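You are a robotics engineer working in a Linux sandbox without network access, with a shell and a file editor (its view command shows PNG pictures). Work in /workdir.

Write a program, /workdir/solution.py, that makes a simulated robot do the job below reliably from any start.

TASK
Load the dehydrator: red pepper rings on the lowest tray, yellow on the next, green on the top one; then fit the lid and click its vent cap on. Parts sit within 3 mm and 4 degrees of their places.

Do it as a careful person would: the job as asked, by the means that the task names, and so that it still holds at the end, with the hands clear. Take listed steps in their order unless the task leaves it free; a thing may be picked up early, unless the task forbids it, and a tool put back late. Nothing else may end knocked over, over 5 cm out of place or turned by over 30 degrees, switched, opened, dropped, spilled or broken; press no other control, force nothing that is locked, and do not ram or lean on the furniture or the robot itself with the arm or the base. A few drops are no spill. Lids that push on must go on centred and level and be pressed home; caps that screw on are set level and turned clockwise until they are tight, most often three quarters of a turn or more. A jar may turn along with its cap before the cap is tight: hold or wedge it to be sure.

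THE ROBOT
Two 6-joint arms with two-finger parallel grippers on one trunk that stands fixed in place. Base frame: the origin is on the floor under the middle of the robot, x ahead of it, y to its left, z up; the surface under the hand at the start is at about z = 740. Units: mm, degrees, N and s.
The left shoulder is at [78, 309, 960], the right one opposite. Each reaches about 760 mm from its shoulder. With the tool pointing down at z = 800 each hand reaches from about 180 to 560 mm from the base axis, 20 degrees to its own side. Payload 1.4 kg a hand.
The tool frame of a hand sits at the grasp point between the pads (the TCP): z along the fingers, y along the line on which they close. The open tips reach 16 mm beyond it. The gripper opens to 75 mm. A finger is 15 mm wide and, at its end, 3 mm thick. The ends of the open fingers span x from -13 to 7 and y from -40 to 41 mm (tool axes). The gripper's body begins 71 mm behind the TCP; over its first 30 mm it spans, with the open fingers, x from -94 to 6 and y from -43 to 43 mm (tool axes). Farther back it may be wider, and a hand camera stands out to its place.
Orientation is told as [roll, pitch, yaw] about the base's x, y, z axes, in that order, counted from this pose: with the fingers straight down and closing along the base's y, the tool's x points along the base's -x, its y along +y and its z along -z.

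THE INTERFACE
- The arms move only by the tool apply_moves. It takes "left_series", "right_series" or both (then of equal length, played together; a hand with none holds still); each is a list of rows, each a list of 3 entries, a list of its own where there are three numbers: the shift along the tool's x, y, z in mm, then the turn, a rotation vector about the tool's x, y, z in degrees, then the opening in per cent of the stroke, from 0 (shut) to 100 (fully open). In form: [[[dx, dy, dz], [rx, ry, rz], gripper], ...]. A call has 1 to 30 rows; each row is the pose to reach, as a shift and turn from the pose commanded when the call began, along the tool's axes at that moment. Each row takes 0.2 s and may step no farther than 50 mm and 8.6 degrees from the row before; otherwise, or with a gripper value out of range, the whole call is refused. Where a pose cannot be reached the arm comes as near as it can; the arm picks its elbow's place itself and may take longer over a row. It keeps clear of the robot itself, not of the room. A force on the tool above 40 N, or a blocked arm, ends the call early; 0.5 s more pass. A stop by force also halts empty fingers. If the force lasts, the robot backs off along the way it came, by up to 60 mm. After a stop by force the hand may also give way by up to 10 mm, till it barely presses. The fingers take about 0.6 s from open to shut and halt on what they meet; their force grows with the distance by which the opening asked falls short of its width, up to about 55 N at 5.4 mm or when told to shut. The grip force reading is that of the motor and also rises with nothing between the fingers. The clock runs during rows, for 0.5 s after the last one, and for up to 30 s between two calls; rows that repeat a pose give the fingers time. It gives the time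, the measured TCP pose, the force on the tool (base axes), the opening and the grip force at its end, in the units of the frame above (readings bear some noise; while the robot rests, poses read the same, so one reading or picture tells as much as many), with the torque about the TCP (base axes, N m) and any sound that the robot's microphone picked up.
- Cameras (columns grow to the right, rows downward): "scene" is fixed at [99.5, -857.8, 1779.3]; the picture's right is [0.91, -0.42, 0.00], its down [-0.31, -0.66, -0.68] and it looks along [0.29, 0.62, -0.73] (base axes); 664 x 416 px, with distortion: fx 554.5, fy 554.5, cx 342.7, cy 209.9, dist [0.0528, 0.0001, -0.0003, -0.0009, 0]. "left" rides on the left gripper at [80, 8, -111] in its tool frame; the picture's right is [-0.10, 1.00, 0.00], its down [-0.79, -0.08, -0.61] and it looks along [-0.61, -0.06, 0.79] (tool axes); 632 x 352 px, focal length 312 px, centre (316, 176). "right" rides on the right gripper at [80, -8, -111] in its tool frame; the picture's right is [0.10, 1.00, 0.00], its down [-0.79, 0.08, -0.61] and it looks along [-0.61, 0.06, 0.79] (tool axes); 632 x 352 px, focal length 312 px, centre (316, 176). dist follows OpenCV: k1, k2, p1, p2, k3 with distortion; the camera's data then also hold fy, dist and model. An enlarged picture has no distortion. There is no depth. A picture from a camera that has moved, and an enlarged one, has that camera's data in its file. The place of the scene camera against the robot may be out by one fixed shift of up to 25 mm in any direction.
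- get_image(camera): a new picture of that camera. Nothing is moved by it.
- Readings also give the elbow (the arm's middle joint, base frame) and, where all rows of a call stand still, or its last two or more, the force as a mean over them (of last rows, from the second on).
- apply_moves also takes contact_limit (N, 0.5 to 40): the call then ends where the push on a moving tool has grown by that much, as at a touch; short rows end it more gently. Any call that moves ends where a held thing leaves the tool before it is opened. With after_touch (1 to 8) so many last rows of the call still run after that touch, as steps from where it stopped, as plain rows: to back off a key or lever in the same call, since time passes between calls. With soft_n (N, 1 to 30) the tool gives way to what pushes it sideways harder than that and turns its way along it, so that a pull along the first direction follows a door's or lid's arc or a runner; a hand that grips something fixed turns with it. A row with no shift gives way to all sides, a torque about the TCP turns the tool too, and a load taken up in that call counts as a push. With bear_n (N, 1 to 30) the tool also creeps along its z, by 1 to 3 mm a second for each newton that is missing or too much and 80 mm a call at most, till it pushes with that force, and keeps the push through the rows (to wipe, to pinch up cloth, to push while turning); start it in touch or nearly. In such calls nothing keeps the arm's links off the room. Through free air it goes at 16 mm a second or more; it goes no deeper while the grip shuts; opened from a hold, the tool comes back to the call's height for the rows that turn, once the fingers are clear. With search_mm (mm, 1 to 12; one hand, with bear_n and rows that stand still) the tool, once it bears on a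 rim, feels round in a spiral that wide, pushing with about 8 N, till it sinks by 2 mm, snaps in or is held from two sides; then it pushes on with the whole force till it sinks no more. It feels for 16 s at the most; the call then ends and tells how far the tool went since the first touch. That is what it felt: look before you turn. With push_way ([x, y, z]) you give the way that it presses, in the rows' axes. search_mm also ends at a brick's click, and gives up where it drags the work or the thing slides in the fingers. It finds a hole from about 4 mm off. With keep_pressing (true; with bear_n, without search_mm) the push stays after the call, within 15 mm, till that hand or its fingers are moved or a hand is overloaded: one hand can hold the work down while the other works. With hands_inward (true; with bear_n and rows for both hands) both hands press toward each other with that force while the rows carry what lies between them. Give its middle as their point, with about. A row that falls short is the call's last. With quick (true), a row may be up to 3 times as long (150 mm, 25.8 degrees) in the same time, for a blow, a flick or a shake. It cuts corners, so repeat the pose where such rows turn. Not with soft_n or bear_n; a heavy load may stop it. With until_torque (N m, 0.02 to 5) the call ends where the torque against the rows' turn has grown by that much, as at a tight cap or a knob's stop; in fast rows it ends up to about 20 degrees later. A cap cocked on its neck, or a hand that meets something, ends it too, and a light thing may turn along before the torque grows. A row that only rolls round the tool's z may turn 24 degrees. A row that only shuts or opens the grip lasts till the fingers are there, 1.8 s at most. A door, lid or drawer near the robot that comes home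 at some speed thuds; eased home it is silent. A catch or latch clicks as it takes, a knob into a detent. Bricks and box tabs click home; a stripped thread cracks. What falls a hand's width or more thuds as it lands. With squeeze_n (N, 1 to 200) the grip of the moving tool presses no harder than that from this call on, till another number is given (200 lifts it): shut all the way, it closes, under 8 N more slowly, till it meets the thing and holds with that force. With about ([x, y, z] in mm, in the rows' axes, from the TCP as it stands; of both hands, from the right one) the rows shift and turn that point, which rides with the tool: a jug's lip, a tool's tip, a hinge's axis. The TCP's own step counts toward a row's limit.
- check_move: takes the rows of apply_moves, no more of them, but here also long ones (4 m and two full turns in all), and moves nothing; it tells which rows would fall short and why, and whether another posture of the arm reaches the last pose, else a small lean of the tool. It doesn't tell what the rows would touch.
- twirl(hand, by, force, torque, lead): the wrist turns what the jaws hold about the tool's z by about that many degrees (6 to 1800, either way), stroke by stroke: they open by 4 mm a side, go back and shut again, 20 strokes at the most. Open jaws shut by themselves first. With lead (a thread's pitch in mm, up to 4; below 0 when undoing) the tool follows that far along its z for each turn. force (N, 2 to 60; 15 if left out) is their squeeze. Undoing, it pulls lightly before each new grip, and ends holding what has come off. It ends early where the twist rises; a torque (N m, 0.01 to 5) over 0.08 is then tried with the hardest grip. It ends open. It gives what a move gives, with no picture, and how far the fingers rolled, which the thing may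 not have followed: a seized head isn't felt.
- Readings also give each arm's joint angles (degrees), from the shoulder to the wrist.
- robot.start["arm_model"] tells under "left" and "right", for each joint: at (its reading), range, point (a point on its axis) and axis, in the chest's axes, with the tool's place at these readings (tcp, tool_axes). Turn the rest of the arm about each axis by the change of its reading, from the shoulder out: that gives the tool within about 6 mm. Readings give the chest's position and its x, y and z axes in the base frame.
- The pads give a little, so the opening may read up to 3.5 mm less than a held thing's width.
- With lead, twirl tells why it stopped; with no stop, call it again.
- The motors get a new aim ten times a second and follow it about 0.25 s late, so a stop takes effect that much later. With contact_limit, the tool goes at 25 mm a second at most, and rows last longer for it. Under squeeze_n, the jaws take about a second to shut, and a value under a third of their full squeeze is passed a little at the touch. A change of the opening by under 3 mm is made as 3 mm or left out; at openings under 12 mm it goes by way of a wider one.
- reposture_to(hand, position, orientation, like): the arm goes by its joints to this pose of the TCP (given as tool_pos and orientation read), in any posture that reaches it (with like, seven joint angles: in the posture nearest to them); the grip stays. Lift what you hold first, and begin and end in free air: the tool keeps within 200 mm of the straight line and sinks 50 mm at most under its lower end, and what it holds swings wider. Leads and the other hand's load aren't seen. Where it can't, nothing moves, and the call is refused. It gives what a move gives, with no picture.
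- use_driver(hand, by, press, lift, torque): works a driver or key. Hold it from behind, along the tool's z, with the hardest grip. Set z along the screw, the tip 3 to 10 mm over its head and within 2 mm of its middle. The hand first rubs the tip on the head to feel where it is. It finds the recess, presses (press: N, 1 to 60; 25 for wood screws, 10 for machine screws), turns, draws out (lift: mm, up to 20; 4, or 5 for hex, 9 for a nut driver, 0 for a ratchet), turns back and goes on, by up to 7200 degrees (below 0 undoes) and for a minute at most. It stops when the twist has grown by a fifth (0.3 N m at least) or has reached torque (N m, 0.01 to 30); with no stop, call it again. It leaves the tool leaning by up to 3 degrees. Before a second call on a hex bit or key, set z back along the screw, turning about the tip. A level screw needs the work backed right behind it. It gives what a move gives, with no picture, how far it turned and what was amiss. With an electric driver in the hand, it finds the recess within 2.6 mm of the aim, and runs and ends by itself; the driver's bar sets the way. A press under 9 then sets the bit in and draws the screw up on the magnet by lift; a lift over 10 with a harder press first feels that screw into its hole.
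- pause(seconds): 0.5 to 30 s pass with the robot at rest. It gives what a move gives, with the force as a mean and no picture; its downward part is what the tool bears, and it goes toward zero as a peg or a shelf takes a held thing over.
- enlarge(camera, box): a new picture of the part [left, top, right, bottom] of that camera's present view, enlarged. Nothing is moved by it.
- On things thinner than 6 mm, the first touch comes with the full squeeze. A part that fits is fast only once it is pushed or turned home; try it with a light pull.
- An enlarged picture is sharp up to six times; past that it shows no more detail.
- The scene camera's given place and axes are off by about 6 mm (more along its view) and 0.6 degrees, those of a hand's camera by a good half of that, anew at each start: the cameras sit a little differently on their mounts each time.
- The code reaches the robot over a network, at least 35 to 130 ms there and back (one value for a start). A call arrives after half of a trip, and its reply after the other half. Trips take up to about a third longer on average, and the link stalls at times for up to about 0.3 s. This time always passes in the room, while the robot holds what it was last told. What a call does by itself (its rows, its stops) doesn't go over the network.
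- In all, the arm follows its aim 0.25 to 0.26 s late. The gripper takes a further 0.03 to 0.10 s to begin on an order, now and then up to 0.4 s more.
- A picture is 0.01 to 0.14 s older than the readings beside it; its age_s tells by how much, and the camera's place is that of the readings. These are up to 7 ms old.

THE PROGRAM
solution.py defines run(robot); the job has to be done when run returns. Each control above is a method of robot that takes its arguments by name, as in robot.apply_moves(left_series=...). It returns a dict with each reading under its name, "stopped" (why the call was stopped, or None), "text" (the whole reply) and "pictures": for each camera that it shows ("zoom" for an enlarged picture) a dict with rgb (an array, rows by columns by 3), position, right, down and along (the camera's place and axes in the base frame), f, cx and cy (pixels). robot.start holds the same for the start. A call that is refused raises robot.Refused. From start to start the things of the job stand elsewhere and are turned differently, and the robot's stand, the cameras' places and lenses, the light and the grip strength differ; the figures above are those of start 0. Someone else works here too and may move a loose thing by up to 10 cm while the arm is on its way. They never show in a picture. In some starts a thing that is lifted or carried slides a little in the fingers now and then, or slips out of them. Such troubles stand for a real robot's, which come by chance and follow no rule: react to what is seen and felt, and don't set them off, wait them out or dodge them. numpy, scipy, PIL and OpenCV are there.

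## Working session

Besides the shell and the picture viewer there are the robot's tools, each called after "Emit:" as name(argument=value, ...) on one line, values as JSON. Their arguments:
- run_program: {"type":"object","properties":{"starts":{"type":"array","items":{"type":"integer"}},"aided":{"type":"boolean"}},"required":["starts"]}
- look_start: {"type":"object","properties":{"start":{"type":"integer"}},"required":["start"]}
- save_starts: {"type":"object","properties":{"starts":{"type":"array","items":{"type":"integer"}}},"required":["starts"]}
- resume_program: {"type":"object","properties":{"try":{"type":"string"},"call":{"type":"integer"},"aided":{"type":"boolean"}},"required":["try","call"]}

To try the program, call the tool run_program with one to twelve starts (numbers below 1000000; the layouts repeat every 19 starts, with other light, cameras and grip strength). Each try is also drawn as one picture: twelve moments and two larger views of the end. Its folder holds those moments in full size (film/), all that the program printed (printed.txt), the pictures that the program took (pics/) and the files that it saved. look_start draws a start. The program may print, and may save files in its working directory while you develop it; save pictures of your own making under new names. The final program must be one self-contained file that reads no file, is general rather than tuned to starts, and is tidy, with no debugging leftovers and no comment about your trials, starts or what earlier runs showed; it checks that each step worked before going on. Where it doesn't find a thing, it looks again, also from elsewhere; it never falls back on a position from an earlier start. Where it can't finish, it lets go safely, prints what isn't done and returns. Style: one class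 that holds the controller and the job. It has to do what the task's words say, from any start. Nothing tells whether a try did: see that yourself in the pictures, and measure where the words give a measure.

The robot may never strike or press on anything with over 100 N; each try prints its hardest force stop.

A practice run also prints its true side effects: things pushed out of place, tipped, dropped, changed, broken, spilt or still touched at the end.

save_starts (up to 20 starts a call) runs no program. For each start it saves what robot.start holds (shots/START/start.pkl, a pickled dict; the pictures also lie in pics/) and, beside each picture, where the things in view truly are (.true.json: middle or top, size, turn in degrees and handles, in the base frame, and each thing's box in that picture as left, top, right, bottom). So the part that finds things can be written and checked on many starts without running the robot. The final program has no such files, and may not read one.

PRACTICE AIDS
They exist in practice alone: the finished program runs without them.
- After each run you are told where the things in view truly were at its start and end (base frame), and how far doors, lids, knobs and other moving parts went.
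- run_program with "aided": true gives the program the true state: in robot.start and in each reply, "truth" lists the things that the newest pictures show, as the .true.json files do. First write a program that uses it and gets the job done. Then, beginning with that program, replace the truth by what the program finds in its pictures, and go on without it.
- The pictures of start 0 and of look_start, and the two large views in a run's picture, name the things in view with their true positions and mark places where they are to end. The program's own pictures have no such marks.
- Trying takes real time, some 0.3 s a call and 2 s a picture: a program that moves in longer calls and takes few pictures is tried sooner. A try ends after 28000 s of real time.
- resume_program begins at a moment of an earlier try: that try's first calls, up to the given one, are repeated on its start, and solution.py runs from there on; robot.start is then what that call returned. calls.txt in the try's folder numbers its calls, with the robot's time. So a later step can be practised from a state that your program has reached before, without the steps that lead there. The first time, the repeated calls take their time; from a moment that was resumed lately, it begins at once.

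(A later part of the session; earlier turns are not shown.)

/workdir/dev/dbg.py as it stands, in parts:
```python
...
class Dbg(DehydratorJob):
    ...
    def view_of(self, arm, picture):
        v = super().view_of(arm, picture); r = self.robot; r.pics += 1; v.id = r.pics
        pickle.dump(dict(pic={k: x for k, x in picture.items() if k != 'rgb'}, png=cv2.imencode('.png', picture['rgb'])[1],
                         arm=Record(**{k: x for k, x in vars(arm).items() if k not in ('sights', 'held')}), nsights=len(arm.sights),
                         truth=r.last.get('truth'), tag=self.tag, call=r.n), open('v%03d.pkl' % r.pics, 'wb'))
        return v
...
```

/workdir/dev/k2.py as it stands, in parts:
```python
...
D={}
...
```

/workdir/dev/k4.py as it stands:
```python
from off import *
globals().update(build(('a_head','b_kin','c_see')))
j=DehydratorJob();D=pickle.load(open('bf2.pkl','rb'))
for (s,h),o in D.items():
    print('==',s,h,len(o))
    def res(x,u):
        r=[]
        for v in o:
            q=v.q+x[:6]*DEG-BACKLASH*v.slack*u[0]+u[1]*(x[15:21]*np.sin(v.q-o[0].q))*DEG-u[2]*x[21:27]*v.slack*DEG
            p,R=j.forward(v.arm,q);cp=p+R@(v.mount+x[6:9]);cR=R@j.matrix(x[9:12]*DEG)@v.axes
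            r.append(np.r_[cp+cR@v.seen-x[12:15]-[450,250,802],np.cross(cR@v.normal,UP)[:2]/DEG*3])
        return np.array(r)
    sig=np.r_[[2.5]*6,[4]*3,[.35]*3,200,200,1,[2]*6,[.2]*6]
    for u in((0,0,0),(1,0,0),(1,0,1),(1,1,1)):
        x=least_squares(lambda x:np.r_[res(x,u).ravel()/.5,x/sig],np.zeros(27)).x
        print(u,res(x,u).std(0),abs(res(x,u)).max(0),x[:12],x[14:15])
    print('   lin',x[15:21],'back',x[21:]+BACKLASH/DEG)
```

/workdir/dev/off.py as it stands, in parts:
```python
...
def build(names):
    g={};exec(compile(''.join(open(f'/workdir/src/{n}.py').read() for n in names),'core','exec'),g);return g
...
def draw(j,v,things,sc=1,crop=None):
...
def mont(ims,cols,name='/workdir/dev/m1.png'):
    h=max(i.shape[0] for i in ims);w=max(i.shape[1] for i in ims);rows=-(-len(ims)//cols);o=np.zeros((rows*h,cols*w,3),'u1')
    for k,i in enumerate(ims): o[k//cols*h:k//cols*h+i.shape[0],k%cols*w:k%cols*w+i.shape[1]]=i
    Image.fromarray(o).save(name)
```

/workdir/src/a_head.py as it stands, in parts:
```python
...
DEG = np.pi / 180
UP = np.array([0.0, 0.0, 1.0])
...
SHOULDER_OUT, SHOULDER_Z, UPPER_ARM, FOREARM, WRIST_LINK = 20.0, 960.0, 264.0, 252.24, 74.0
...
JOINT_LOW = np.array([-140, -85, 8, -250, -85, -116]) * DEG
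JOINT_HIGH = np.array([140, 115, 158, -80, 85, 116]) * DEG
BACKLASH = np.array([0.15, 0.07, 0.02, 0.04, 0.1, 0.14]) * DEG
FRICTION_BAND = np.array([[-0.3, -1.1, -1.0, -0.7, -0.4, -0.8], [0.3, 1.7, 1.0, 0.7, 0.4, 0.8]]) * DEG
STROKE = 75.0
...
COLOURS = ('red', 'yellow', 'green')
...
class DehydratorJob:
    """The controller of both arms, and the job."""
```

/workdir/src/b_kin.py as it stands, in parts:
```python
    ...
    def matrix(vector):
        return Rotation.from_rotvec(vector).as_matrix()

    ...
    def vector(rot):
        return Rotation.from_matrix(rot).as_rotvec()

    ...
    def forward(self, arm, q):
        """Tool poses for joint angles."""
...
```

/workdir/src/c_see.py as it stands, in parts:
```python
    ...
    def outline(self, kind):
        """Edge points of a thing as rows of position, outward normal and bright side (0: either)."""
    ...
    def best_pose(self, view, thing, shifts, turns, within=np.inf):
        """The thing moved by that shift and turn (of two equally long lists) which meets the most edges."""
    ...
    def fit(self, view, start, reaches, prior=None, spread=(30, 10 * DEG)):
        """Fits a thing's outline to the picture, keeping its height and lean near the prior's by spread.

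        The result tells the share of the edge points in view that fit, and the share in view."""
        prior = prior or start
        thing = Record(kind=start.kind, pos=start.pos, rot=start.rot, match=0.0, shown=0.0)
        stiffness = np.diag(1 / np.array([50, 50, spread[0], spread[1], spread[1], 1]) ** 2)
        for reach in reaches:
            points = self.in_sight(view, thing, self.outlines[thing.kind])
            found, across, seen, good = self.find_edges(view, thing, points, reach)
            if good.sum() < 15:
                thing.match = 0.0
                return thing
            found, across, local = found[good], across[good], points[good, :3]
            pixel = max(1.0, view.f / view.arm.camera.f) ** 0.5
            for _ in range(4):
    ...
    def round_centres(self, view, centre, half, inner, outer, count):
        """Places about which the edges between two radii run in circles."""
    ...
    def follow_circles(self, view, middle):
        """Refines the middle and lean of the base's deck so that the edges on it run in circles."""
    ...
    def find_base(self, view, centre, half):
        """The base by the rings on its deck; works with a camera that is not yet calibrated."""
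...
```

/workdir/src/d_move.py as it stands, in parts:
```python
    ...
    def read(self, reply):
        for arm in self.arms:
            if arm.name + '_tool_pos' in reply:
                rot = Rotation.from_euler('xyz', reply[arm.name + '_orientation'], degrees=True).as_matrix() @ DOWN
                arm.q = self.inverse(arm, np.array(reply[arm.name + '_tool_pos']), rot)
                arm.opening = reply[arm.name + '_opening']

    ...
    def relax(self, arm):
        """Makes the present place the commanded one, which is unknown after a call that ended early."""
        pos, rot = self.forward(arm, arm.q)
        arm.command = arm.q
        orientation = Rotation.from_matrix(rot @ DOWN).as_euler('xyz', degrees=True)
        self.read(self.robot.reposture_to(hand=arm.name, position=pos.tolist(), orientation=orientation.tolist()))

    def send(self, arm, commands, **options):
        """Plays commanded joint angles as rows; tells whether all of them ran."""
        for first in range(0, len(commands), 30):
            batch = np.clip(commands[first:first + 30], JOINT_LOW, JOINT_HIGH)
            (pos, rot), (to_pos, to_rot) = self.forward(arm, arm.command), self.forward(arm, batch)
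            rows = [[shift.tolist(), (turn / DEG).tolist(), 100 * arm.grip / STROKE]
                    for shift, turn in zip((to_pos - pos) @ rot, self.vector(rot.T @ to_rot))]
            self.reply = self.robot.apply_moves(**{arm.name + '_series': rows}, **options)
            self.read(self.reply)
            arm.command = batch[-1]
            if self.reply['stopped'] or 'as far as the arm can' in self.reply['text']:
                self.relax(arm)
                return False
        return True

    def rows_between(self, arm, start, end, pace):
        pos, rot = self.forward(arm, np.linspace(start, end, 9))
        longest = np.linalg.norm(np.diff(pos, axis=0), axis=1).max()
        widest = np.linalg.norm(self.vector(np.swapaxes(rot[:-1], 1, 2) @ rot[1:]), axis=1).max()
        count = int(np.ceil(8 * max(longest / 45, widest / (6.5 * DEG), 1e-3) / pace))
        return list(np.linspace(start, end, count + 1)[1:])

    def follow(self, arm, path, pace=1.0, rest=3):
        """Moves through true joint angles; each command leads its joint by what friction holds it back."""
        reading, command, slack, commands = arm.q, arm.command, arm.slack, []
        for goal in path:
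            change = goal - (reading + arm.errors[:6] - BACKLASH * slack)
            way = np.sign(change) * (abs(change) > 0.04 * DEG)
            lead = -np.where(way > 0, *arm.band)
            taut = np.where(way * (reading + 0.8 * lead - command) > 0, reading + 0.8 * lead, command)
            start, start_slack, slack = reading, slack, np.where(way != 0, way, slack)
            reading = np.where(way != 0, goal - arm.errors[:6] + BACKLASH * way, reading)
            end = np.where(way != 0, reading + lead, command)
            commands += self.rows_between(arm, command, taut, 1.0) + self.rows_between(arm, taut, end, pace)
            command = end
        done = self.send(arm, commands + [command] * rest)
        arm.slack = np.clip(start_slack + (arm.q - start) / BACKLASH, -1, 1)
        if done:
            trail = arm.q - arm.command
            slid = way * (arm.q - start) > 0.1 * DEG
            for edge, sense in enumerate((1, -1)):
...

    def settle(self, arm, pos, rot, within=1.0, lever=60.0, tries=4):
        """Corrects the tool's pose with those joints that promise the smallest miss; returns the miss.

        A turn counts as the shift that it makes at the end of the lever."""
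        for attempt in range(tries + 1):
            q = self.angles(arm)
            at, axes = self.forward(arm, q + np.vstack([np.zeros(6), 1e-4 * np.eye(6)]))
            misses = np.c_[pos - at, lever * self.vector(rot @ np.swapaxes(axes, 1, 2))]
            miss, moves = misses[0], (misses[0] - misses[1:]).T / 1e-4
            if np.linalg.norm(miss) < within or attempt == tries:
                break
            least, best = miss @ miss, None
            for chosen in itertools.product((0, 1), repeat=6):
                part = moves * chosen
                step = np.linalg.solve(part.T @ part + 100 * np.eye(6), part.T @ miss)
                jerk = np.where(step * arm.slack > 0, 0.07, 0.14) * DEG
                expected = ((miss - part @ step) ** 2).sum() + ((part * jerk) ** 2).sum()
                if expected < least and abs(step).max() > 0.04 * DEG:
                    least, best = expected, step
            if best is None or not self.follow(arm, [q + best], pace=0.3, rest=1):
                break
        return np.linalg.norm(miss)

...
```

View /workdir/dev/m1.png

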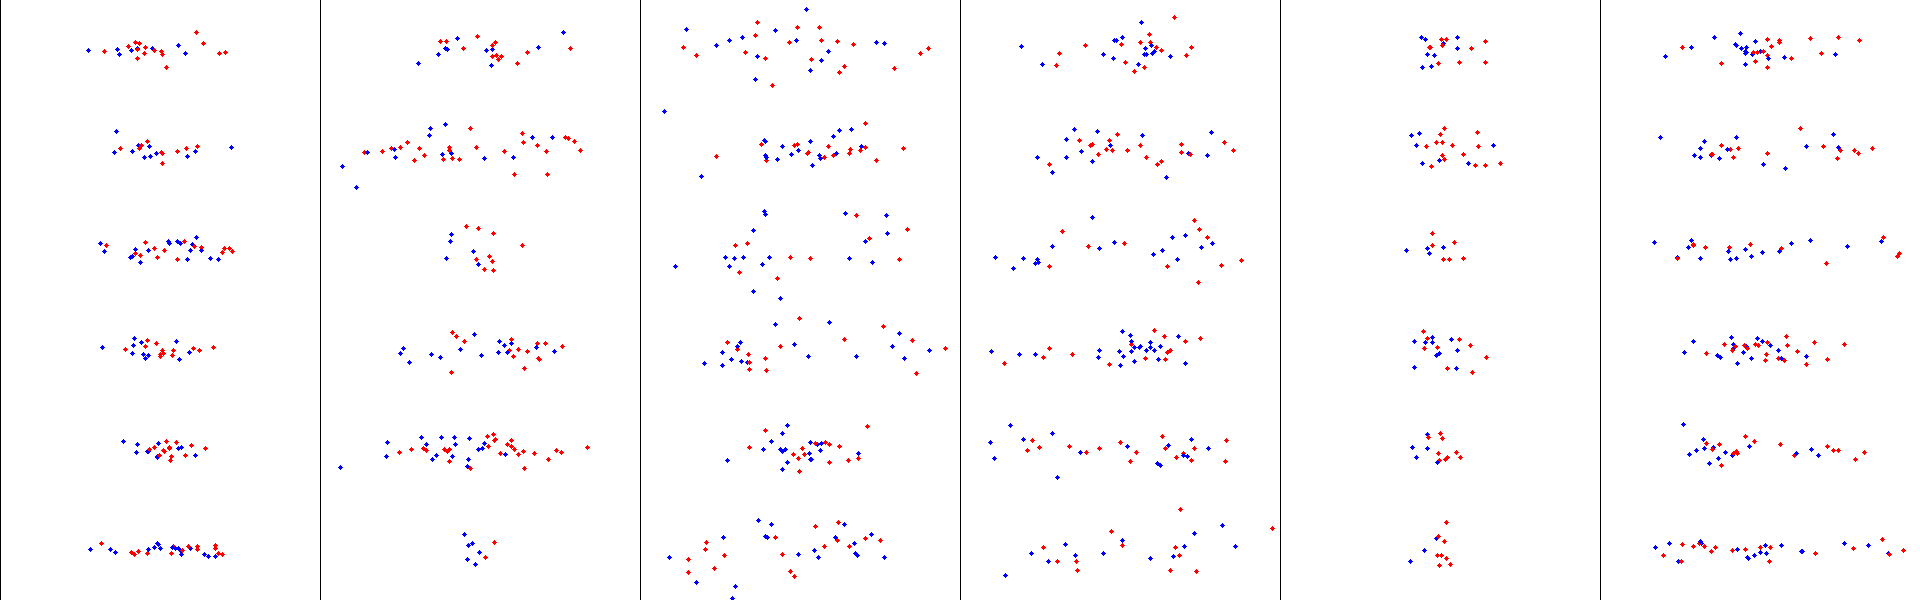

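```bash
cd /workdir/src; python3 - <<'E'
s=open('d_move.py').read()
i=s.index('    def send(');k=s.index('    def settle(')
s=s[:i]+'''    def send(self, arm, commands, **options):
        """Plays commanded joint angles as rows; tells whether all of them ran."""
        commands = np.clip(commands, JOINT_LOW, JOINT_HIGH)
        while len(commands):
            (pos, rot), (to_pos, to_rot) = self.forward(arm, arm.command), self.forward(arm, commands[:30])
            turns = self.vector(rot.T @ to_rot) / DEG
            count = np.cumprod(np.linalg.norm(turns, axis=1) < 90).sum()
            rows = [[shift.tolist(), turn.tolist(), 100 * arm.grip / STROKE]
                    for shift, turn in zip((to_pos - pos) @ rot, turns[:count])]
            reply = self.robot.apply_moves(**{arm.name + '_series': rows}, **options)
            self.read(reply)
            arm.command, commands = commands[count - 1], commands[count:]
            if reply['stopped'] or 'as far as the arm can' in reply['text']:
                self.relax(arm)
                return False
        return True

    def rows_between(self, arm, start, end, pace=1.0):
        pos, rot = self.forward(arm, np.linspace(start, end, 9))
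        longest = np.linalg.norm(np.diff(pos, axis=0), axis=1).max()
        widest = np.linalg.norm(self.vector(np.swapaxes(rot[:-1], 1, 2) @ rot[1:]), axis=1).max()
        count = int(np.ceil(8 * max(longest / 45, widest / (7 * DEG), 1e-3) / pace))
        return list(np.linspace(start, end, count + 1)[1:])

    @staticmethod
    def load(q):
        """Factors on the friction bands: the shoulder's grows as the arm reaches out."""
        return np.array([1, (SHOULDER_OUT + UPPER_ARM * np.sin(q[1]) + FOREARM * np.sin(q[1] + q[2])) / 400, 1, 1, 1, 1])

    def follow(self, arm, path, pace=1.0, rest=2, touching=False):
        """Moves through true joint angles and tells whether the arm got through.

        Each command leads its joint by what friction holds it back, and ends in the middle of that band."""
        reading, command, slack, commands = arm.q, arm.command, arm.slack, []
        for goal in path:
            change = goal - (reading + arm.errors[:6] - BACKLASH * slack)
            way = np.sign(change) * (abs(change) > 0.04 * DEG)
            trail = np.select([way > 0, way < 0], arm.band, arm.band.mean(0))
            start, start_slack, slack = reading, slack, np.where(way != 0, way, slack)
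            reading = np.where(way != 0, goal - arm.errors[:6] + BACKLASH * way, reading)
            taut, end = start - 0.8 * trail * self.load(start), reading - trail * self.load(reading)
            commands += self.rows_between(arm, command, taut) + self.rows_between(arm, taut, end, pace)
            command = end
        parked = reading - arm.band.mean(0) * self.load(reading)
        done = self.send(arm, commands + [command] * rest + self.rows_between(arm, command, parked))
        arm.slack = np.clip(start_slack + (arm.q - start) / BACKLASH, -1, 1)
        if done and not touching and reading[2] > 25 * DEG:
            change = 0.3 * np.clip(arm.q - reading, -0.6 * DEG, 0.6 * DEG) * [way > 0, way < 0]
            arm.band = np.clip(arm.band + change, FRICTION_BAND - 0.5 * DEG, FRICTION_BAND + 0.5 * DEG)
        return done

'''+s[k:]
s=s.replace("jerk = np.where(step * arm.slack > 0, 0.07, 0.14) * DEG\n                expected = ((miss - part @ step) ** 2).sum() + ((part * jerk) ** 2).sum()","expected = ((miss - part @ step) ** 2).sum() + ((part * JERK) ** 2).sum()").replace("pace=0.3, rest=1","pace=0.3")
open('d_move.py','w').write(s)
s=open('a_head.py').read()
s=s.replace("[[-0.3, -1.1, -1.0, -0.7, -0.4, -0.8], [0.3, 1.7, 1.0, 0.7, 0.4, 0.8]]) * DEG","[[-0.4, -1.3, -1.0, -0.75, -0.65, -0.8], [0.4, 1.75, 1.1, 0.85, 0.65, 0.85]]) * DEG\nJERK = np.array([0.07, 0.15, 0.2, 0.13, 0.08, 0.09]) * DEG")
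open('a_head.py','w').write(s)
E
cd ../dev; cat >> off.py <<'E'
def offline(extra=()):
    import os
    g=build(sorted(f[:-3] for f in os.listdir('/workdir/src') if f.endswith('.py')));C=g['DehydratorJob'];j=C.__new__(C)
    j.outlines={k:j.outline(k) for k in g['COUNT'] if k in g['CIRCLES'] or 'RING_SHAPE' in g};j.things=[];return g,j
def loadv(j,f,errors=None,white=None):
    d=pickle.load(open(f,'rb'));a=d['arm'];a.sights=[0]*d['nsights'];a.held=None
    if errors is not None: a.errors=errors;a.sights=[0]
    if white is not None: a.white=white
    v=j.view_of(a,dict(d['pic'],rgb=cv2.imdecode(d['png'],1)));v.tag=d['tag'];v.truth=d['truth'];v.file=f;v.call=d['call'];return v
E
cat > k7.py <<'E'
from off import *
g,j=offline();globals().update(g);D={}
for s in(2,5,13):
    for f in sorted(glob.glob(f'../runs/010_start{s}/v*.pkl')):
        v=loadv(j,f)
        if not v.tag.startswith('cal'): continue
        b=j.find_base(v,np.array([460,270,802.]),220)
        if b is None: print(s,f[-8:],v.arm.name,v.tag,'none');continue
        v.seen=(b.pos-v.tcp)@v.tool;v.normal=b.rot[:,2]@v.tool
        if v.tag=='calz': print(s,v.arm.name,'f %4d'%v.f,'m %.2f %.2f sh %.2f'%(last.match,b.match,b.shown),'dist %d'%np.linalg.norm(b.pos-v.pos),'plain-zoom',(last.pos-b.pos)@v.rot,(last.rot[:,2]-b.rot[:,2])@v.rot/DEG)
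        last=b;v.seen=(b.pos-v.pos)@v.rot;v.normal=b.rot[:,2]@v.rot;v.grey=v.rgb=v.free=None;D.setdefault((s,v.arm.name+v.tag),[]).append(v)
pickle.dump(D,open('bf2.pkl','wb'))
E
python3 k7.py; sed -i 's/for u in((0,0,0),(1,0,0),(1,0,1),(1,1,1))/for u in((1,0,0),)/; s/    print(.   lin.*//; s/    print(.==.,s,h,len(o))/    print(s,h,len(o),end="")/' k4.py; python3 k4.py
```

```text
2 left f  458 m 0.99 0.99 sh 0.93 dist 344 plain-zoom [ 0.06 -0.09  0.63] [ 0.05 -0.02 -0.01]
2 left f  442 m 0.99 0.98 sh 0.93 dist 320 plain-zoom [ 0.06  0.18 -0.58] [ 0.07 -0.   -0.  ]
2 v005.pkl left cal none
2 v006.pkl left calz none
2 left f  311 m 0.98 0.98 sh 0.80 dist 252 plain-zoom [ 0.    0.1  -0.48] [-0.02 -0.01 -0.  ]
2 v009.pkl left cal none
2 v010.pkl left calz none
2 left f  447 m 0.99 0.99 sh 0.93 dist 319 plain-zoom [-0.   -0.25  0.99] [ 0.01 -0.03 -0.04]
2 left f  311 m 0.99 0.98 sh 0.82 dist 255 plain-zoom [-0.02  0.01 -0.  ] [-0.  0.  0.]
2 left f  311 m 0.99 0.98 sh 0.82 dist 249 plain-zoom [ 0.03 -0.22  1.01] [0.   0.01 0.01]
2 v017.pkl left cal none
2 left f  518 m 0.98 0.91 sh 0.94 dist 295 plain-zoom [-3.14 -1.7  -1.29] [ 0.33 -0.05 -0.1 ]
2 right f  650 m 0.99 0.99 sh 0.94 dist 396 plain-zoom [-0.   -0.27  1.53] [ 0.   -0.02 -0.03]
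2 right f  706 m 0.98 0.99 sh 0.90 dist 416 plain-zoom [ 0.   -0.05  0.23] [ 0.01 -0.01 -0.01]
2 right f  960 m 0.99 0.99 sh 0.82 dist 485 plain-zoom [ 0.04 -0.03  0.2 ] [-0.   -0.01 -0.02]
2 right f  721 m 0.98 0.99 sh 0.90 dist 412 plain-zoom [ 0.05 -0.21  1.46] [-0.    0.    0.01]
2 right f  564 m 0.99 0.99 sh 0.92 dist 349 plain-zoom [ 0.1  -0.18  0.94] [0.02 0.01 0.01]
2 right f  721 m 0.98 0.99 sh 0.91 dist 444 plain-zoom [ 0.01 -0.05  0.33] [-0.01 -0.02 -0.03]
2 right f  781 m 0.98 0.98 sh 0.93 dist 454 plain-zoom [ 0.   -0.04  0.23] [-0.   -0.   -0.01]
2 right f  852 m 0.85 0.99 sh 0.84 dist 397 plain-zoom [ 0.07 -0.42  2.36] [-0.01  0.01  0.02]
5 left f  459 m 0.99 0.99 sh 0.95 dist 337 plain-zoom [-0.03 -0.35  1.53] [ 0.01 -0.06 -0.05]
5 left f  450 m 0.99 0.99 sh 0.93 dist 319 plain-zoom [ 0.04 -0.2   0.71] [ 0.03 -0.04 -0.04]
5 v005.pkl left cal none
5 left f  556 m 0.99 0.98 sh 0.99 dist 334 plain-zoom [-1.32  5.35 -3.53] [-0.12 -0.07 -0.17]
5 left f  311 m 0.99 0.99 sh 0.79 dist 244 plain-zoom [-0.07 -0.01  0.19] [0.04 0.   0.  ]
5 v010.pkl left calz none
5 left f  447 m 0.99 0.99 sh 0.94 dist 319 plain-zoom [ 0.04 -0.2   0.86] [ 0.01 -0.02 -0.02]
5 left f  311 m 0.98 0.98 sh 0.82 dist 247 plain-zoom [ 0.    0.02 -0.01] [-0.01 -0.01 -0.  ]
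5 left f  311 m 0.99 0.99 sh 0.80 dist 250 plain-zoom [ 0.16 -0.04  0.17] [-0.03  0.01 -0.01]
5 left f  519 m 0.96 0.95 sh 0.97 dist 295 plain-zoom [-0.03 -0.43  1.69] [-0.01  0.   -0.  ]
5 right f  650 m 0.99 0.99 sh 0.96 dist 391 plain-zoom [-0.03 -0.12  0.5 ] [ 0.02 -0.02 -0.03]
5 right f  767 m 0.76 0.99 sh 0.94 dist 411 plain-zoom [ 0.04  0.18 -0.59] [0.   0.04 0.07]
5 right f  933 m 0.86 0.99 sh 0.95 dist 475 plain-zoom [-0.32 -1.17  4.83] [0.   0.01 0.02]
5 right f  712 m 0.96 0.99 sh 0.95 dist 408 plain-zoom [-0.02 -0.86  4.39] [ 0.04  0.   -0.  ]
5 v033.pkl right cal none
5 right f  562 m 0.99 0.99 sh 0.94 dist 343 plain-zoom [-0.29  0.82 -0.11] [-0.24 -0.46 -0.71]
5 right f  721 m 0.98 0.99 sh 0.97 dist 442 plain-zoom [-0.51 -0.04  0.3 ] [ 0.06 -0.01 -0.06]
5 right f  772 m 0.98 0.99 sh 0.97 dist 446 plain-zoom [ 0.17 -0.06  0.56] [ 0.01 -0.03 -0.06]
5 right f  863 m 0.95 0.99 sh 0.92 dist 393 plain-zoom [-0.15 -0.48  3.  ] [ 0.01 -0.01 -0.05]
13 left f  450 m 0.99 0.99 sh 0.94 dist 333 plain-zoom [-0.03 -0.15  0.59] [0.03 0.02 0.02]
13 left f  443 m 0.99 0.99 sh 0.92 dist 315 plain-zoom [-0.   -0.02  0.02] [-0.    0.01  0.01]
13 left f  551 m 0.87 0.99 sh 0.98 dist 327 plain-zoom [ 0.01 -0.35  1.13] [ 0.01 -0.01 -0.01]
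13 left f  311 m 1.00 1.00 sh 0.76 dist 238 plain-zoom [ 0.03  0.06 -0.22] [0.01 0.01 0.01]
13 left f  553 m 0.87 0.99 sh 0.98 dist 328 plain-zoom [ 0.01 -0.02  0.25] [-0.01  0.01  0.01]
13 left f  442 m 0.99 0.99 sh 0.93 dist 312 plain-zoom [-0.01  0.04  0.13] [0.03 0.01 0.01]
13 left f  311 m 0.99 0.98 sh 0.81 dist 244 plain-zoom [-0.    0.01  0.04] [0.01 0.01 0.  ]
13 left f  311 m 0.98 0.99 sh 0.78 dist 244 plain-zoom [-0.01  0.27 -0.88] [0.01 0.01 0.02]
13 left f  496 m 0.99 1.00 sh 0.96 dist 286 plain-zoom [-0.06 -0.25  0.22] [-0.    0.01  0.03]
2 leftcal 6(1, 0, 0) [0.91 0.91 0.53 0.13 0.37] [1.73 1.79 0.8  0.33 0.78] [ 0.03 -0.1   0.28  1.2  -0.41 -0.09 -0.32 -2.61 -0.3   0.13 -0.32  0.04] [0.57]
2 leftcalz 7(1, 0, 0) [0.84 0.88 0.36 0.13 0.37] [1.42 1.82 0.67 0.35 0.82] [ 0.03 -0.03  0.46  0.91 -0.42 -0.09 -1.05 -2.31 -1.01  0.14 -0.29  0.03] [0.1]
2 rightcal 8(1, 0, 0) [1.09 0.63 0.52 0.29 0.24] [2.53 0.98 0.94 0.53 0.49] [-0.    1.3  -0.59  2.79 -0.27 -0.9  -1.91  2.01 -4.78  0.02  0.2  -0.01] [0.9]
2 rightcalz 8(1, 0, 0) [1.06 0.78 0.47 0.34 0.26] [2.17 1.45 1.14 0.57 0.56] [-0.    1.39 -0.97  3.15 -0.26 -0.95 -0.93  3.04 -3.85  0.05  0.13 -0.03] [1.35]
5 leftcal 8(1, 0, 0) [0.64 0.67 0.35 0.18 0.21] [1.19 1.27 0.66 0.29 0.49] [ 0.02  0.21  0.12 -1.77  2.42 -1.81 -2.06 -0.46  1.5   0.07 -0.25  0.04] [-0.54]
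5 leftcalz 8(1, 0, 0) [0.45 0.47 0.44 0.21 0.18] [1.03 0.78 0.7  0.34 0.38] [ 0.02  0.1   0.15 -1.68  2.47 -1.9  -1.88 -0.18  2.54  0.1  -0.28  0.04] [-0.35]
5 rightcal 7(1, 0, 0) [1.18 1.4  1.47 0.3  0.27] [2.08 2.62 2.27 0.54 0.54] [ 0.06  1.73 -0.47  0.87  0.38  3.96 -1.07  0.24 -6.21  0.78 -0.19 -0.08] [1.19]
5 rightcalz 8(1, 0, 0) [1.44 1.07 0.67 0.42 0.2 ] [2.94 2.33 1.12 0.9  0.58] [ 0.05  1.58 -0.8   1.4   0.41  4.31  0.63  2.17 -3.6   0.67 -0.25 -0.12] [1.57]
13 leftcal 9(1, 0, 0) [0.63 0.73 0.28 0.2  0.29] [1.13 1.73 0.51 0.55 0.64] [-0.02  0.22 -0.22 -0.91  2.21 -2.91 -6.27  2.45  5.52  0.47 -0.25  0.01] [0.24]
13 leftcalz 9(1, 0, 0) [0.49 0.72 0.29 0.21 0.3 ] [0.94 1.77 0.47 0.6  0.63] [-0.02  0.1  -0.02 -0.99  2.23 -2.94 -6.26  2.63  5.65  0.5  -0.24  0.01] [-0.06]
```

```bash
cd /workdir/src; python3 - <<'E'
s=open('c_see.py').read()
s=s.replace("        stiffness = np.diag(1 / np.array([50, 50, spread[0], spread[1], spread[1], 1]) ** 2)\n","        stiffness = np.diag(1 / np.array([50, 50, spread[0], spread[1], spread[1], 1 if start.kind in COLOURS else 1e-3]) ** 2)\n")
open('c_see.py','w').write(s)
E
cd ../dev; python3 k7.py | awk 'NR%2==0 || /none/' | cut -c1-120; python3 k4.py; python3 - <<'E'
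from off import *
g,j=offline();globals().update(g);ims=[]
for f in('2/v005','2/v006','2/v009','2/v017','5/v010','5/v033'):
    v=loadv(j,f'../runs/010_start{f}.pkl');C=j.round_centres(v,np.array([460,270,793.]),220,24,84,3)
    m,r=j.follow_circles(v,C[0]);print(C[0],m,j.vector(r)/DEG)
    shifts = (m - v.pos) * np.linspace(-0.2, 0.2, 61)[:, None]
    guess = j.best_pose(v, Record(kind='base', pos=m + 8.8 * r[:, 2], rot=r), shifts, 0 * shifts)
    ims.append(draw(j,v,C+[j.fit(v,guess,(3,3,2,1.5))]))
mont(ims,3)
E
```

```text
2 left f  442 m 0.99 0.99 sh 0.93 dist 321 plain-zoom [0.05 0.02 0.05] [ 0.01 -0.    0.  ]
2 left f  311 m 0.99 0.98 sh 0.80 dist 252 plain-zoom [ 0.01  0.   -0.02] [-0.01  0.    0.  ]
2 left f  447 m 0.99 0.99 sh 0.93 dist 320 plain-zoom [-0.03 -0.05  0.14] [ 0.04 -0.04 -0.04]
2 left f  311 m 0.99 0.98 sh 0.82 dist 250 plain-zoom [ 0.  0. -0.] [0.01 0.   0.01]
2 right f  650 m 0.99 0.99 sh 0.94 dist 397 plain-zoom [-0.01 -0.03  0.16] [-0.01 -0.02 -0.03]
2 right f  960 m 0.99 0.99 sh 0.82 dist 485 plain-zoom [ 0.04 -0.03  0.19] [-0.   -0.01 -0.03]
2 right f  564 m 0.99 0.99 sh 0.92 dist 350 plain-zoom [ 0.07 -0.04  0.04] [ 0.02 -0.01 -0.02]
2 right f  781 m 0.99 0.98 sh 0.93 dist 454 plain-zoom [ 0.   -0.02  0.15] [ 0.   -0.01 -0.01]
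5 left f  459 m 0.99 0.99 sh 0.95 dist 338 plain-zoom [-0.   -0.02  0.17] [ 0.02 -0.05 -0.05]
5 left f  556 m 0.98 0.98 sh 0.99 dist 334 plain-zoom [ 0.07 -0.31  0.25] [ 0.   -0.03 -0.07]
5 left f  558 m 0.97 0.99 sh 0.97 dist 333 plain-zoom [ 0.08 -0.12  0.25] [-0.01 -0.04 -0.09]
5 left f  311 m 0.99 0.98 sh 0.82 dist 247 plain-zoom [ 0.    0.01 -0.  ] [-0.01 -0.   -0.  ]
5 left f  519 m 0.96 0.98 sh 0.97 dist 294 plain-zoom [-0.01 -0.08  0.23] [-0.01 -0.02 -0.06]
5 right f  767 m 0.98 0.99 sh 0.94 dist 411 plain-zoom [ 0.04 -0.    0.26] [ 0.02 -0.02 -0.04]
5 right f  712 m 0.98 0.99 sh 0.95 dist 407 plain-zoom [-0.02 -0.02  0.18] [ 0.   -0.02 -0.03]
5 right f  721 m 0.98 0.99 sh 0.97 dist 441 plain-zoom [-0.51 -0.03  0.21] [ 0.05 -0.01 -0.05]
5 right f  863 m 0.96 0.99 sh 0.92 dist 393 plain-zoom [-0.16 -0.03  0.48] [ 0.01 -0.02 -0.07]
13 left f  443 m 0.99 0.99 sh 0.92 dist 315 plain-zoom [ 0.   -0.02  0.08] [-0.01 -0.01 -0.01]
13 left f  311 m 1.00 1.00 sh 0.76 dist 238 plain-zoom [ 0.02  0.   -0.01] [-0.  0.  0.]
13 left f  442 m 0.99 0.99 sh 0.92 dist 312 plain-zoom [-0.    0.05  0.05] [0.02 0.01 0.01]
13 left f  311 m 0.98 0.99 sh 0.78 dist 244 plain-zoom [-0.01 -0.01  0.02] [-0.  0. -0.]
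2 leftcal 9(1, 0, 0) [0.74 0.85 0.31 0.09 0.3 ] [1.71 2.03 0.6  0.19 0.82] [ 0.03 -0.    0.17  1.25 -0.38 -0.03 -0.4  -2.22 -0.69  0.14 -0.34  0.03] [0.52]
2 leftcalz 9(1, 0, 0) [0.72 0.83 0.27 0.08 0.28] [1.67 2.01 0.56 0.18 0.73] [ 0.03 -0.03  0.19  1.28 -0.39 -0.03 -0.16 -2.15 -0.47  0.15 -0.38  0.03] [0.55]
2 rightcal 8(1, 0, 0) [1.07 0.78 0.46 0.32 0.27] [2.18 1.49 1.09 0.59 0.57] [-0.    1.4  -0.98  3.15 -0.26 -0.93 -1.    2.81 -4.2   0.04  0.15 -0.03] [1.31]
2 rightcalz 8(1, 0, 0) [1.06 0.8  0.47 0.33 0.27] [2.14 1.48 1.15 0.58 0.57] [-0.    1.39 -0.99  3.17 -0.26 -0.95 -0.79  2.81 -3.88  0.04  0.12 -0.03] [1.37]
5 leftcal 9(1, 0, 0) [0.5  0.46 0.23 0.16 0.19] [1.3  0.89 0.42 0.29 0.54] [ 0.02  0.12 -0.2  -1.27  2.45 -1.83 -1.11 -0.5   2.89  0.07 -0.31  0.04] [0.15]
5 leftcalz 9(1, 0, 0) [0.49 0.41 0.23 0.17 0.18] [1.26 0.85 0.42 0.28 0.44] [ 0.02  0.05 -0.14 -1.27  2.44 -1.82 -0.84 -0.47  3.18  0.07 -0.36  0.04] [0.2]
5 rightcal 8(1, 0, 0) [1.47 1.04 0.6  0.47 0.23] [3.02 2.2  1.14 0.94 0.67] [ 0.05  1.7  -0.76  1.25  0.44  4.38 -0.36  2.67 -4.53  0.65 -0.2  -0.13] [1.57]
5 rightcalz 8(1, 0, 0) [1.44 1.03 0.59 0.43 0.21] [3.04 2.21 1.07 0.92 0.62] [ 0.05  1.6  -0.75  1.32  0.43  4.29  0.06  2.97 -3.57  0.69 -0.23 -0.13] [1.53]
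13 leftcal 9(1, 0, 0) [0.51 0.71 0.27 0.2  0.3 ] [1.05 1.72 0.59 0.59 0.65] [-0.02  0.12 -0.11 -0.93  2.23 -2.93 -6.18  2.64  5.62  0.5  -0.24  0.01] [0.04]
13 leftcalz 9(1, 0, 0) [0.5  0.71 0.26 0.21 0.29] [1.01 1.74 0.58 0.63 0.64] [-0.02  0.12 -0.08 -0.95  2.23 -2.93 -6.15  2.66  5.57  0.5  -0.25  0.01] [0.04]
[445.5 219.5 793. ] [446.42 220.22 793.  ] [-0.43 -1.01  0.  ]
[447.  219.5 793. ] [446.55 220.37 793.  ] [-0.44 -0.86  0.  ]
[444.  225.5 793. ] [446.87 225.05 793.  ] [ 0.9  -1.29  0.  ]
[445.5 221.  793. ] [448.9  222.07 793.  ] [ 0.26 -1.04  0.  ]
[463.5 215.  793. ] [463.66 215.12 793.  ] [-2.71  1.9   0.  ]
[477.  237.5 793. ] [478.67 240.24 793.  ] [ 2.35 -0.1   0.  ]
```

View /workdir/dev/m1.png

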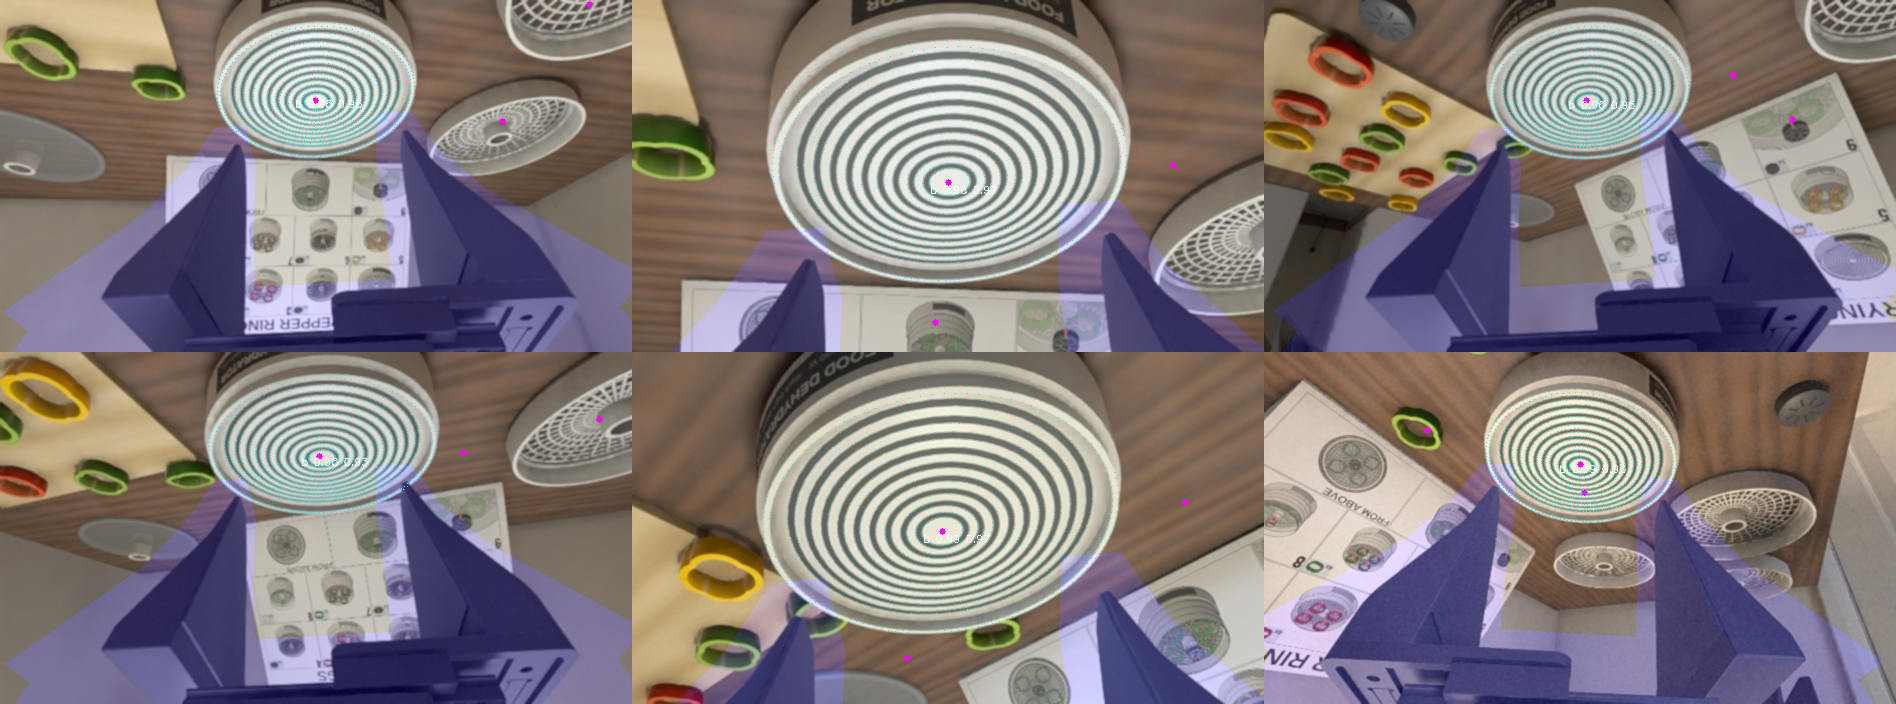

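```bash
cd /workdir/dev; python3 k2.py | cut -c1-150; cat > k4.py <<'E'
from off import *
globals().update(build(('a_head','b_kin','c_see')))
j=DehydratorJob();D=pickle.load(open('bf2.pkl','rb'))
for (s,h),o in D.items():
    if h!='left': continue
    print('==',s,h,len(o));A=lambda k:np.array([getattr(v,k) for v in o]);Q,SL,M,AX,SE,NO=map(A,('q','slack','mount','axes','seen','normal'));arm=o[0].arm
    def res(x,u):
        fore=Q[:,1]+Q[:,2];p,R=j.forward(arm,Q);com=p+R@[-40,0,-120]-arm.axis;ro=np.hypot(com[:,0],com[:,1]);el=20+264*np.sin(Q[:,1]);p4=el+252*np.sin(fore)
        lat=-com[:,0]*np.sin(Q[:,0])+com[:,1]*np.cos(Q[:,0])
        tau=np.c_[0*ro,(ro+p4*.7+el*1.1)/1000,(ro-el+.6*(p4-el))/500,(ro-p4)/100,lat/100,np.cross(R@[-1,0,0],UP)[:,None,:].__matmul__(R[:,:,2:])[:,0,0]]
        d=Q-Q.mean(0)
        q=Q+x[:6]*DEG-BACKLASH*SL-u[0]*x[15:21]*SL*DEG+u[1]*x[21:27]*tau*DEG+u[2]*(x[27:33]*np.sin(d)+x[33:39]*(np.cos(d)-1))*DEG+u[3]*(x[39:45]*np.sin(2*d)+x[45:51]*(np.cos(2*d)-1))*DEG
        p,R=j.forward(arm,q);Rb=j.matrix([x[51]*DEG*u[4],x[52]*DEG*u[4],0]);o0=arm.axis+[0,0,900];p=(p-o0)@Rb.T+o0;R=Rb@R
        cp=p+(R@(M+x[6:9])[...,None])[...,0];cR=R@j.matrix(x[9:12]*DEG)@AX
        return np.c_[cp+(cR@SE[...,None])[...,0]-x[12:15]-[450,250,802],np.cross((cR@NO[...,None])[...,0],UP)[:,:2]/DEG*3]
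    sig=np.r_[[2.5]*6,[4]*3,[.35]*3,200,200,1,[.2]*6,[1]*6,[1]*12,[.5]*12,1,1]
    for u in((0,0,0,0,0),(1,0,0,0,0),(1,1,0,0,0),(1,0,1,0,0),(1,0,0,0,1),(1,1,1,1,1)):
        x=least_squares(lambda x:np.r_[res(x,u).ravel()/.5,x/sig],np.zeros(53)).x
        print(u,res(x,u).std(0),x[:12],x[14:15],*[x[a:b] for k,(a,b) in enumerate(((15,21),(21,27),(27,39),(39,51),(51,53))) if u[k] and sum(u)<3 and (k or sum(u)==1)])
E
python3 k4.py
```

```text
18 left 60 [] [0.98 0.98 0.99] 0.0946870724360148
18 right 18 ['t_00', 't_06', 't_07', 't_11', '11_0', '11_2'] [0.96 0.97 0.99] 0.1670850912729899
5 left 60 [] [0.95 0.97 0.99] 0.09660202662150065
5 right 21 ['t_04', 't_10', 't_12'] [0.97 0.98 0.98] 0.1258047762371245
0 left 59 ['t_16'] [0.97 0.98 0.99] 0.09887459722615904
0 right 22 ['t_08', 't_13'] [0.93 0.95 0.96] 0.09974013675342906
== 18 left 60
(0, 0, 0, 0, 0) [0.44 0.68 0.34 0.53 0.33] [-0.02  0.08  0.1   3.34 -0.35 -1.08 -2.5  -1.78  5.04  0.3  -0.17  0.06] [3.54]
(1, 0, 0, 0, 0) [0.43 0.65 0.32 0.54 0.32] [-0.02  0.09  0.06  3.37 -0.37 -1.11 -2.5  -1.79  5.12  0.29 -0.18  0.05] [3.59] [ 0.02  0.01  0.01  0.02 -0.03 -0.  ]
(1, 1, 0, 0, 0) [0.39 0.62 0.27 0.54 0.22] [-0.02 -0.47  0.32  3.44 -0.38 -1.1  -2.72 -1.89  8.36  0.27 -0.11  0.06] [1.52] [-0.    0.4  -0.22  0.64 -0.53 -0.  ]
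(1, 0, 1, 0, 0) [0.43 0.57 0.25 0.55 0.26] [-0.02  0.14 -0.39  3.74 -0.39 -1.1  -2.75 -1.94  6.91  0.26 -0.16  0.06] [3.5] [-0.47 -0.06 -0.03 -0.29  0.55  0.04  0.34 -0.35  0.12  0.1   0.21 -0.04]
(1, 0, 0, 0, 1) [0.42 0.57 0.27 0.23 0.32] [-0.02  1.17 -0.01  3.34 -0.51 -1.1  -2.76 -1.78  5.27  0.3  -0.11  0.04] [3.98] [ 0.11 -1.06]
(1, 1, 1, 1, 1) [0.35 0.52 0.21 0.22 0.18] [-0.02  0.78  0.2   3.18 -0.51 -1.05 -3.03 -1.8   9.09  0.27 -0.05  0.05] [0.55]
== 5 left 60
(0, 0, 0, 0, 0) [0.81 0.71 0.54 0.48 0.52] [ 0.02  0.3  -0.29 -1.29  2.44 -2.01  0.28 -0.01  0.98  0.16 -0.42  0.06] [1.29]
(1, 0, 0, 0, 0) [0.72 0.65 0.52 0.49 0.48] [ 0.02  0.23 -0.31 -1.18  2.44 -2.    0.26 -0.1   1.27  0.15 -0.41  0.03] [1.45] [-0.03 -0.05 -0.03  0.05 -0.01  0.02]
(1, 1, 0, 0, 0) [0.68 0.58 0.45 0.49 0.41] [ 0.02 -0.74  0.92 -1.09  2.47 -1.98 -0.05 -0.01  4.29  0.18 -0.34  0.03] [0.36] [-0.    0.58 -1.15  0.78 -0.42  0.1 ]
(1, 0, 1, 0, 0) [0.68 0.56 0.45 0.48 0.43] [ 0.02 -0.02 -0.51 -0.76  2.45 -2.07 -0.05 -0.13  3.33  0.16 -0.39  0.04] [1.53] [-0.3   0.22  0.02 -0.31  0.59  0.07 -0.53 -0.11  0.11 -0.21  0.34 -0.41]
(1, 0, 0, 0, 1) [0.72 0.57 0.5  0.3  0.47] [ 0.02  1.05 -0.31 -1.24  2.33 -1.94 -0.03 -0.06  1.67  0.17 -0.35  0.04] [1.48] [-0.02 -0.84]
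(1, 1, 1, 1, 1) [0.64 0.53 0.43 0.3  0.38] [ 0.02  0.25  0.24 -1.15  2.34 -2.03 -0.26  0.08  5.14  0.18 -0.3   0.04] [-0.35]
== 0 left 59
(0, 0, 0, 0, 0) [0.82 0.88 0.86 0.5  0.47] [ 0.08  0.36 -0.08  4.45  2.03 -2.87  1.83 -0.94 -2.97  0.08 -0.17  0.05] [3.37]
(1, 0, 0, 0, 0) [0.82 0.83 0.84 0.48 0.48] [ 0.08  0.42 -0.16  4.46  2.02 -2.86  1.79 -0.92 -2.89  0.07 -0.17  0.07] [3.28] [ 0.03  0.01 -0.02 -0.02 -0.02 -0.04]
(1, 1, 0, 0, 0) [0.78 0.77 0.78 0.49 0.38] [ 0.07 -0.78  0.24  4.33  2.06 -2.85  1.61 -0.85  1.78  0.13 -0.02  0.06] [0.23] [ 0.    0.74  0.07  0.83 -2.59  0.37]
(1, 0, 1, 0, 0) [0.71 0.72 0.71 0.48 0.41] [ 0.08  0.11 -0.3   4.81  2.   -2.83  1.57 -1.09 -0.41  0.07 -0.08  0.06] [2.78] [-0.31  0.   -0.23 -0.6  -1.79  0.19 -0.19 -1.19 -0.18  0.95 -0.06  0.05]
(1, 0, 0, 0, 1) [0.82 0.69 0.76 0.25 0.47] [ 0.08  1.53 -0.19  4.38  1.61 -2.91  1.7  -0.85 -2.61  0.08 -0.16  0.04] [3.16] [ 0.13 -1.12]
(1, 1, 1, 1, 1) [0.6  0.62 0.53 0.26 0.33] [ 0.08  0.3  -0.21  4.62  1.56 -2.92  1.55 -0.85  1.33  0.08 -0.03  0.05] [1.3]
```

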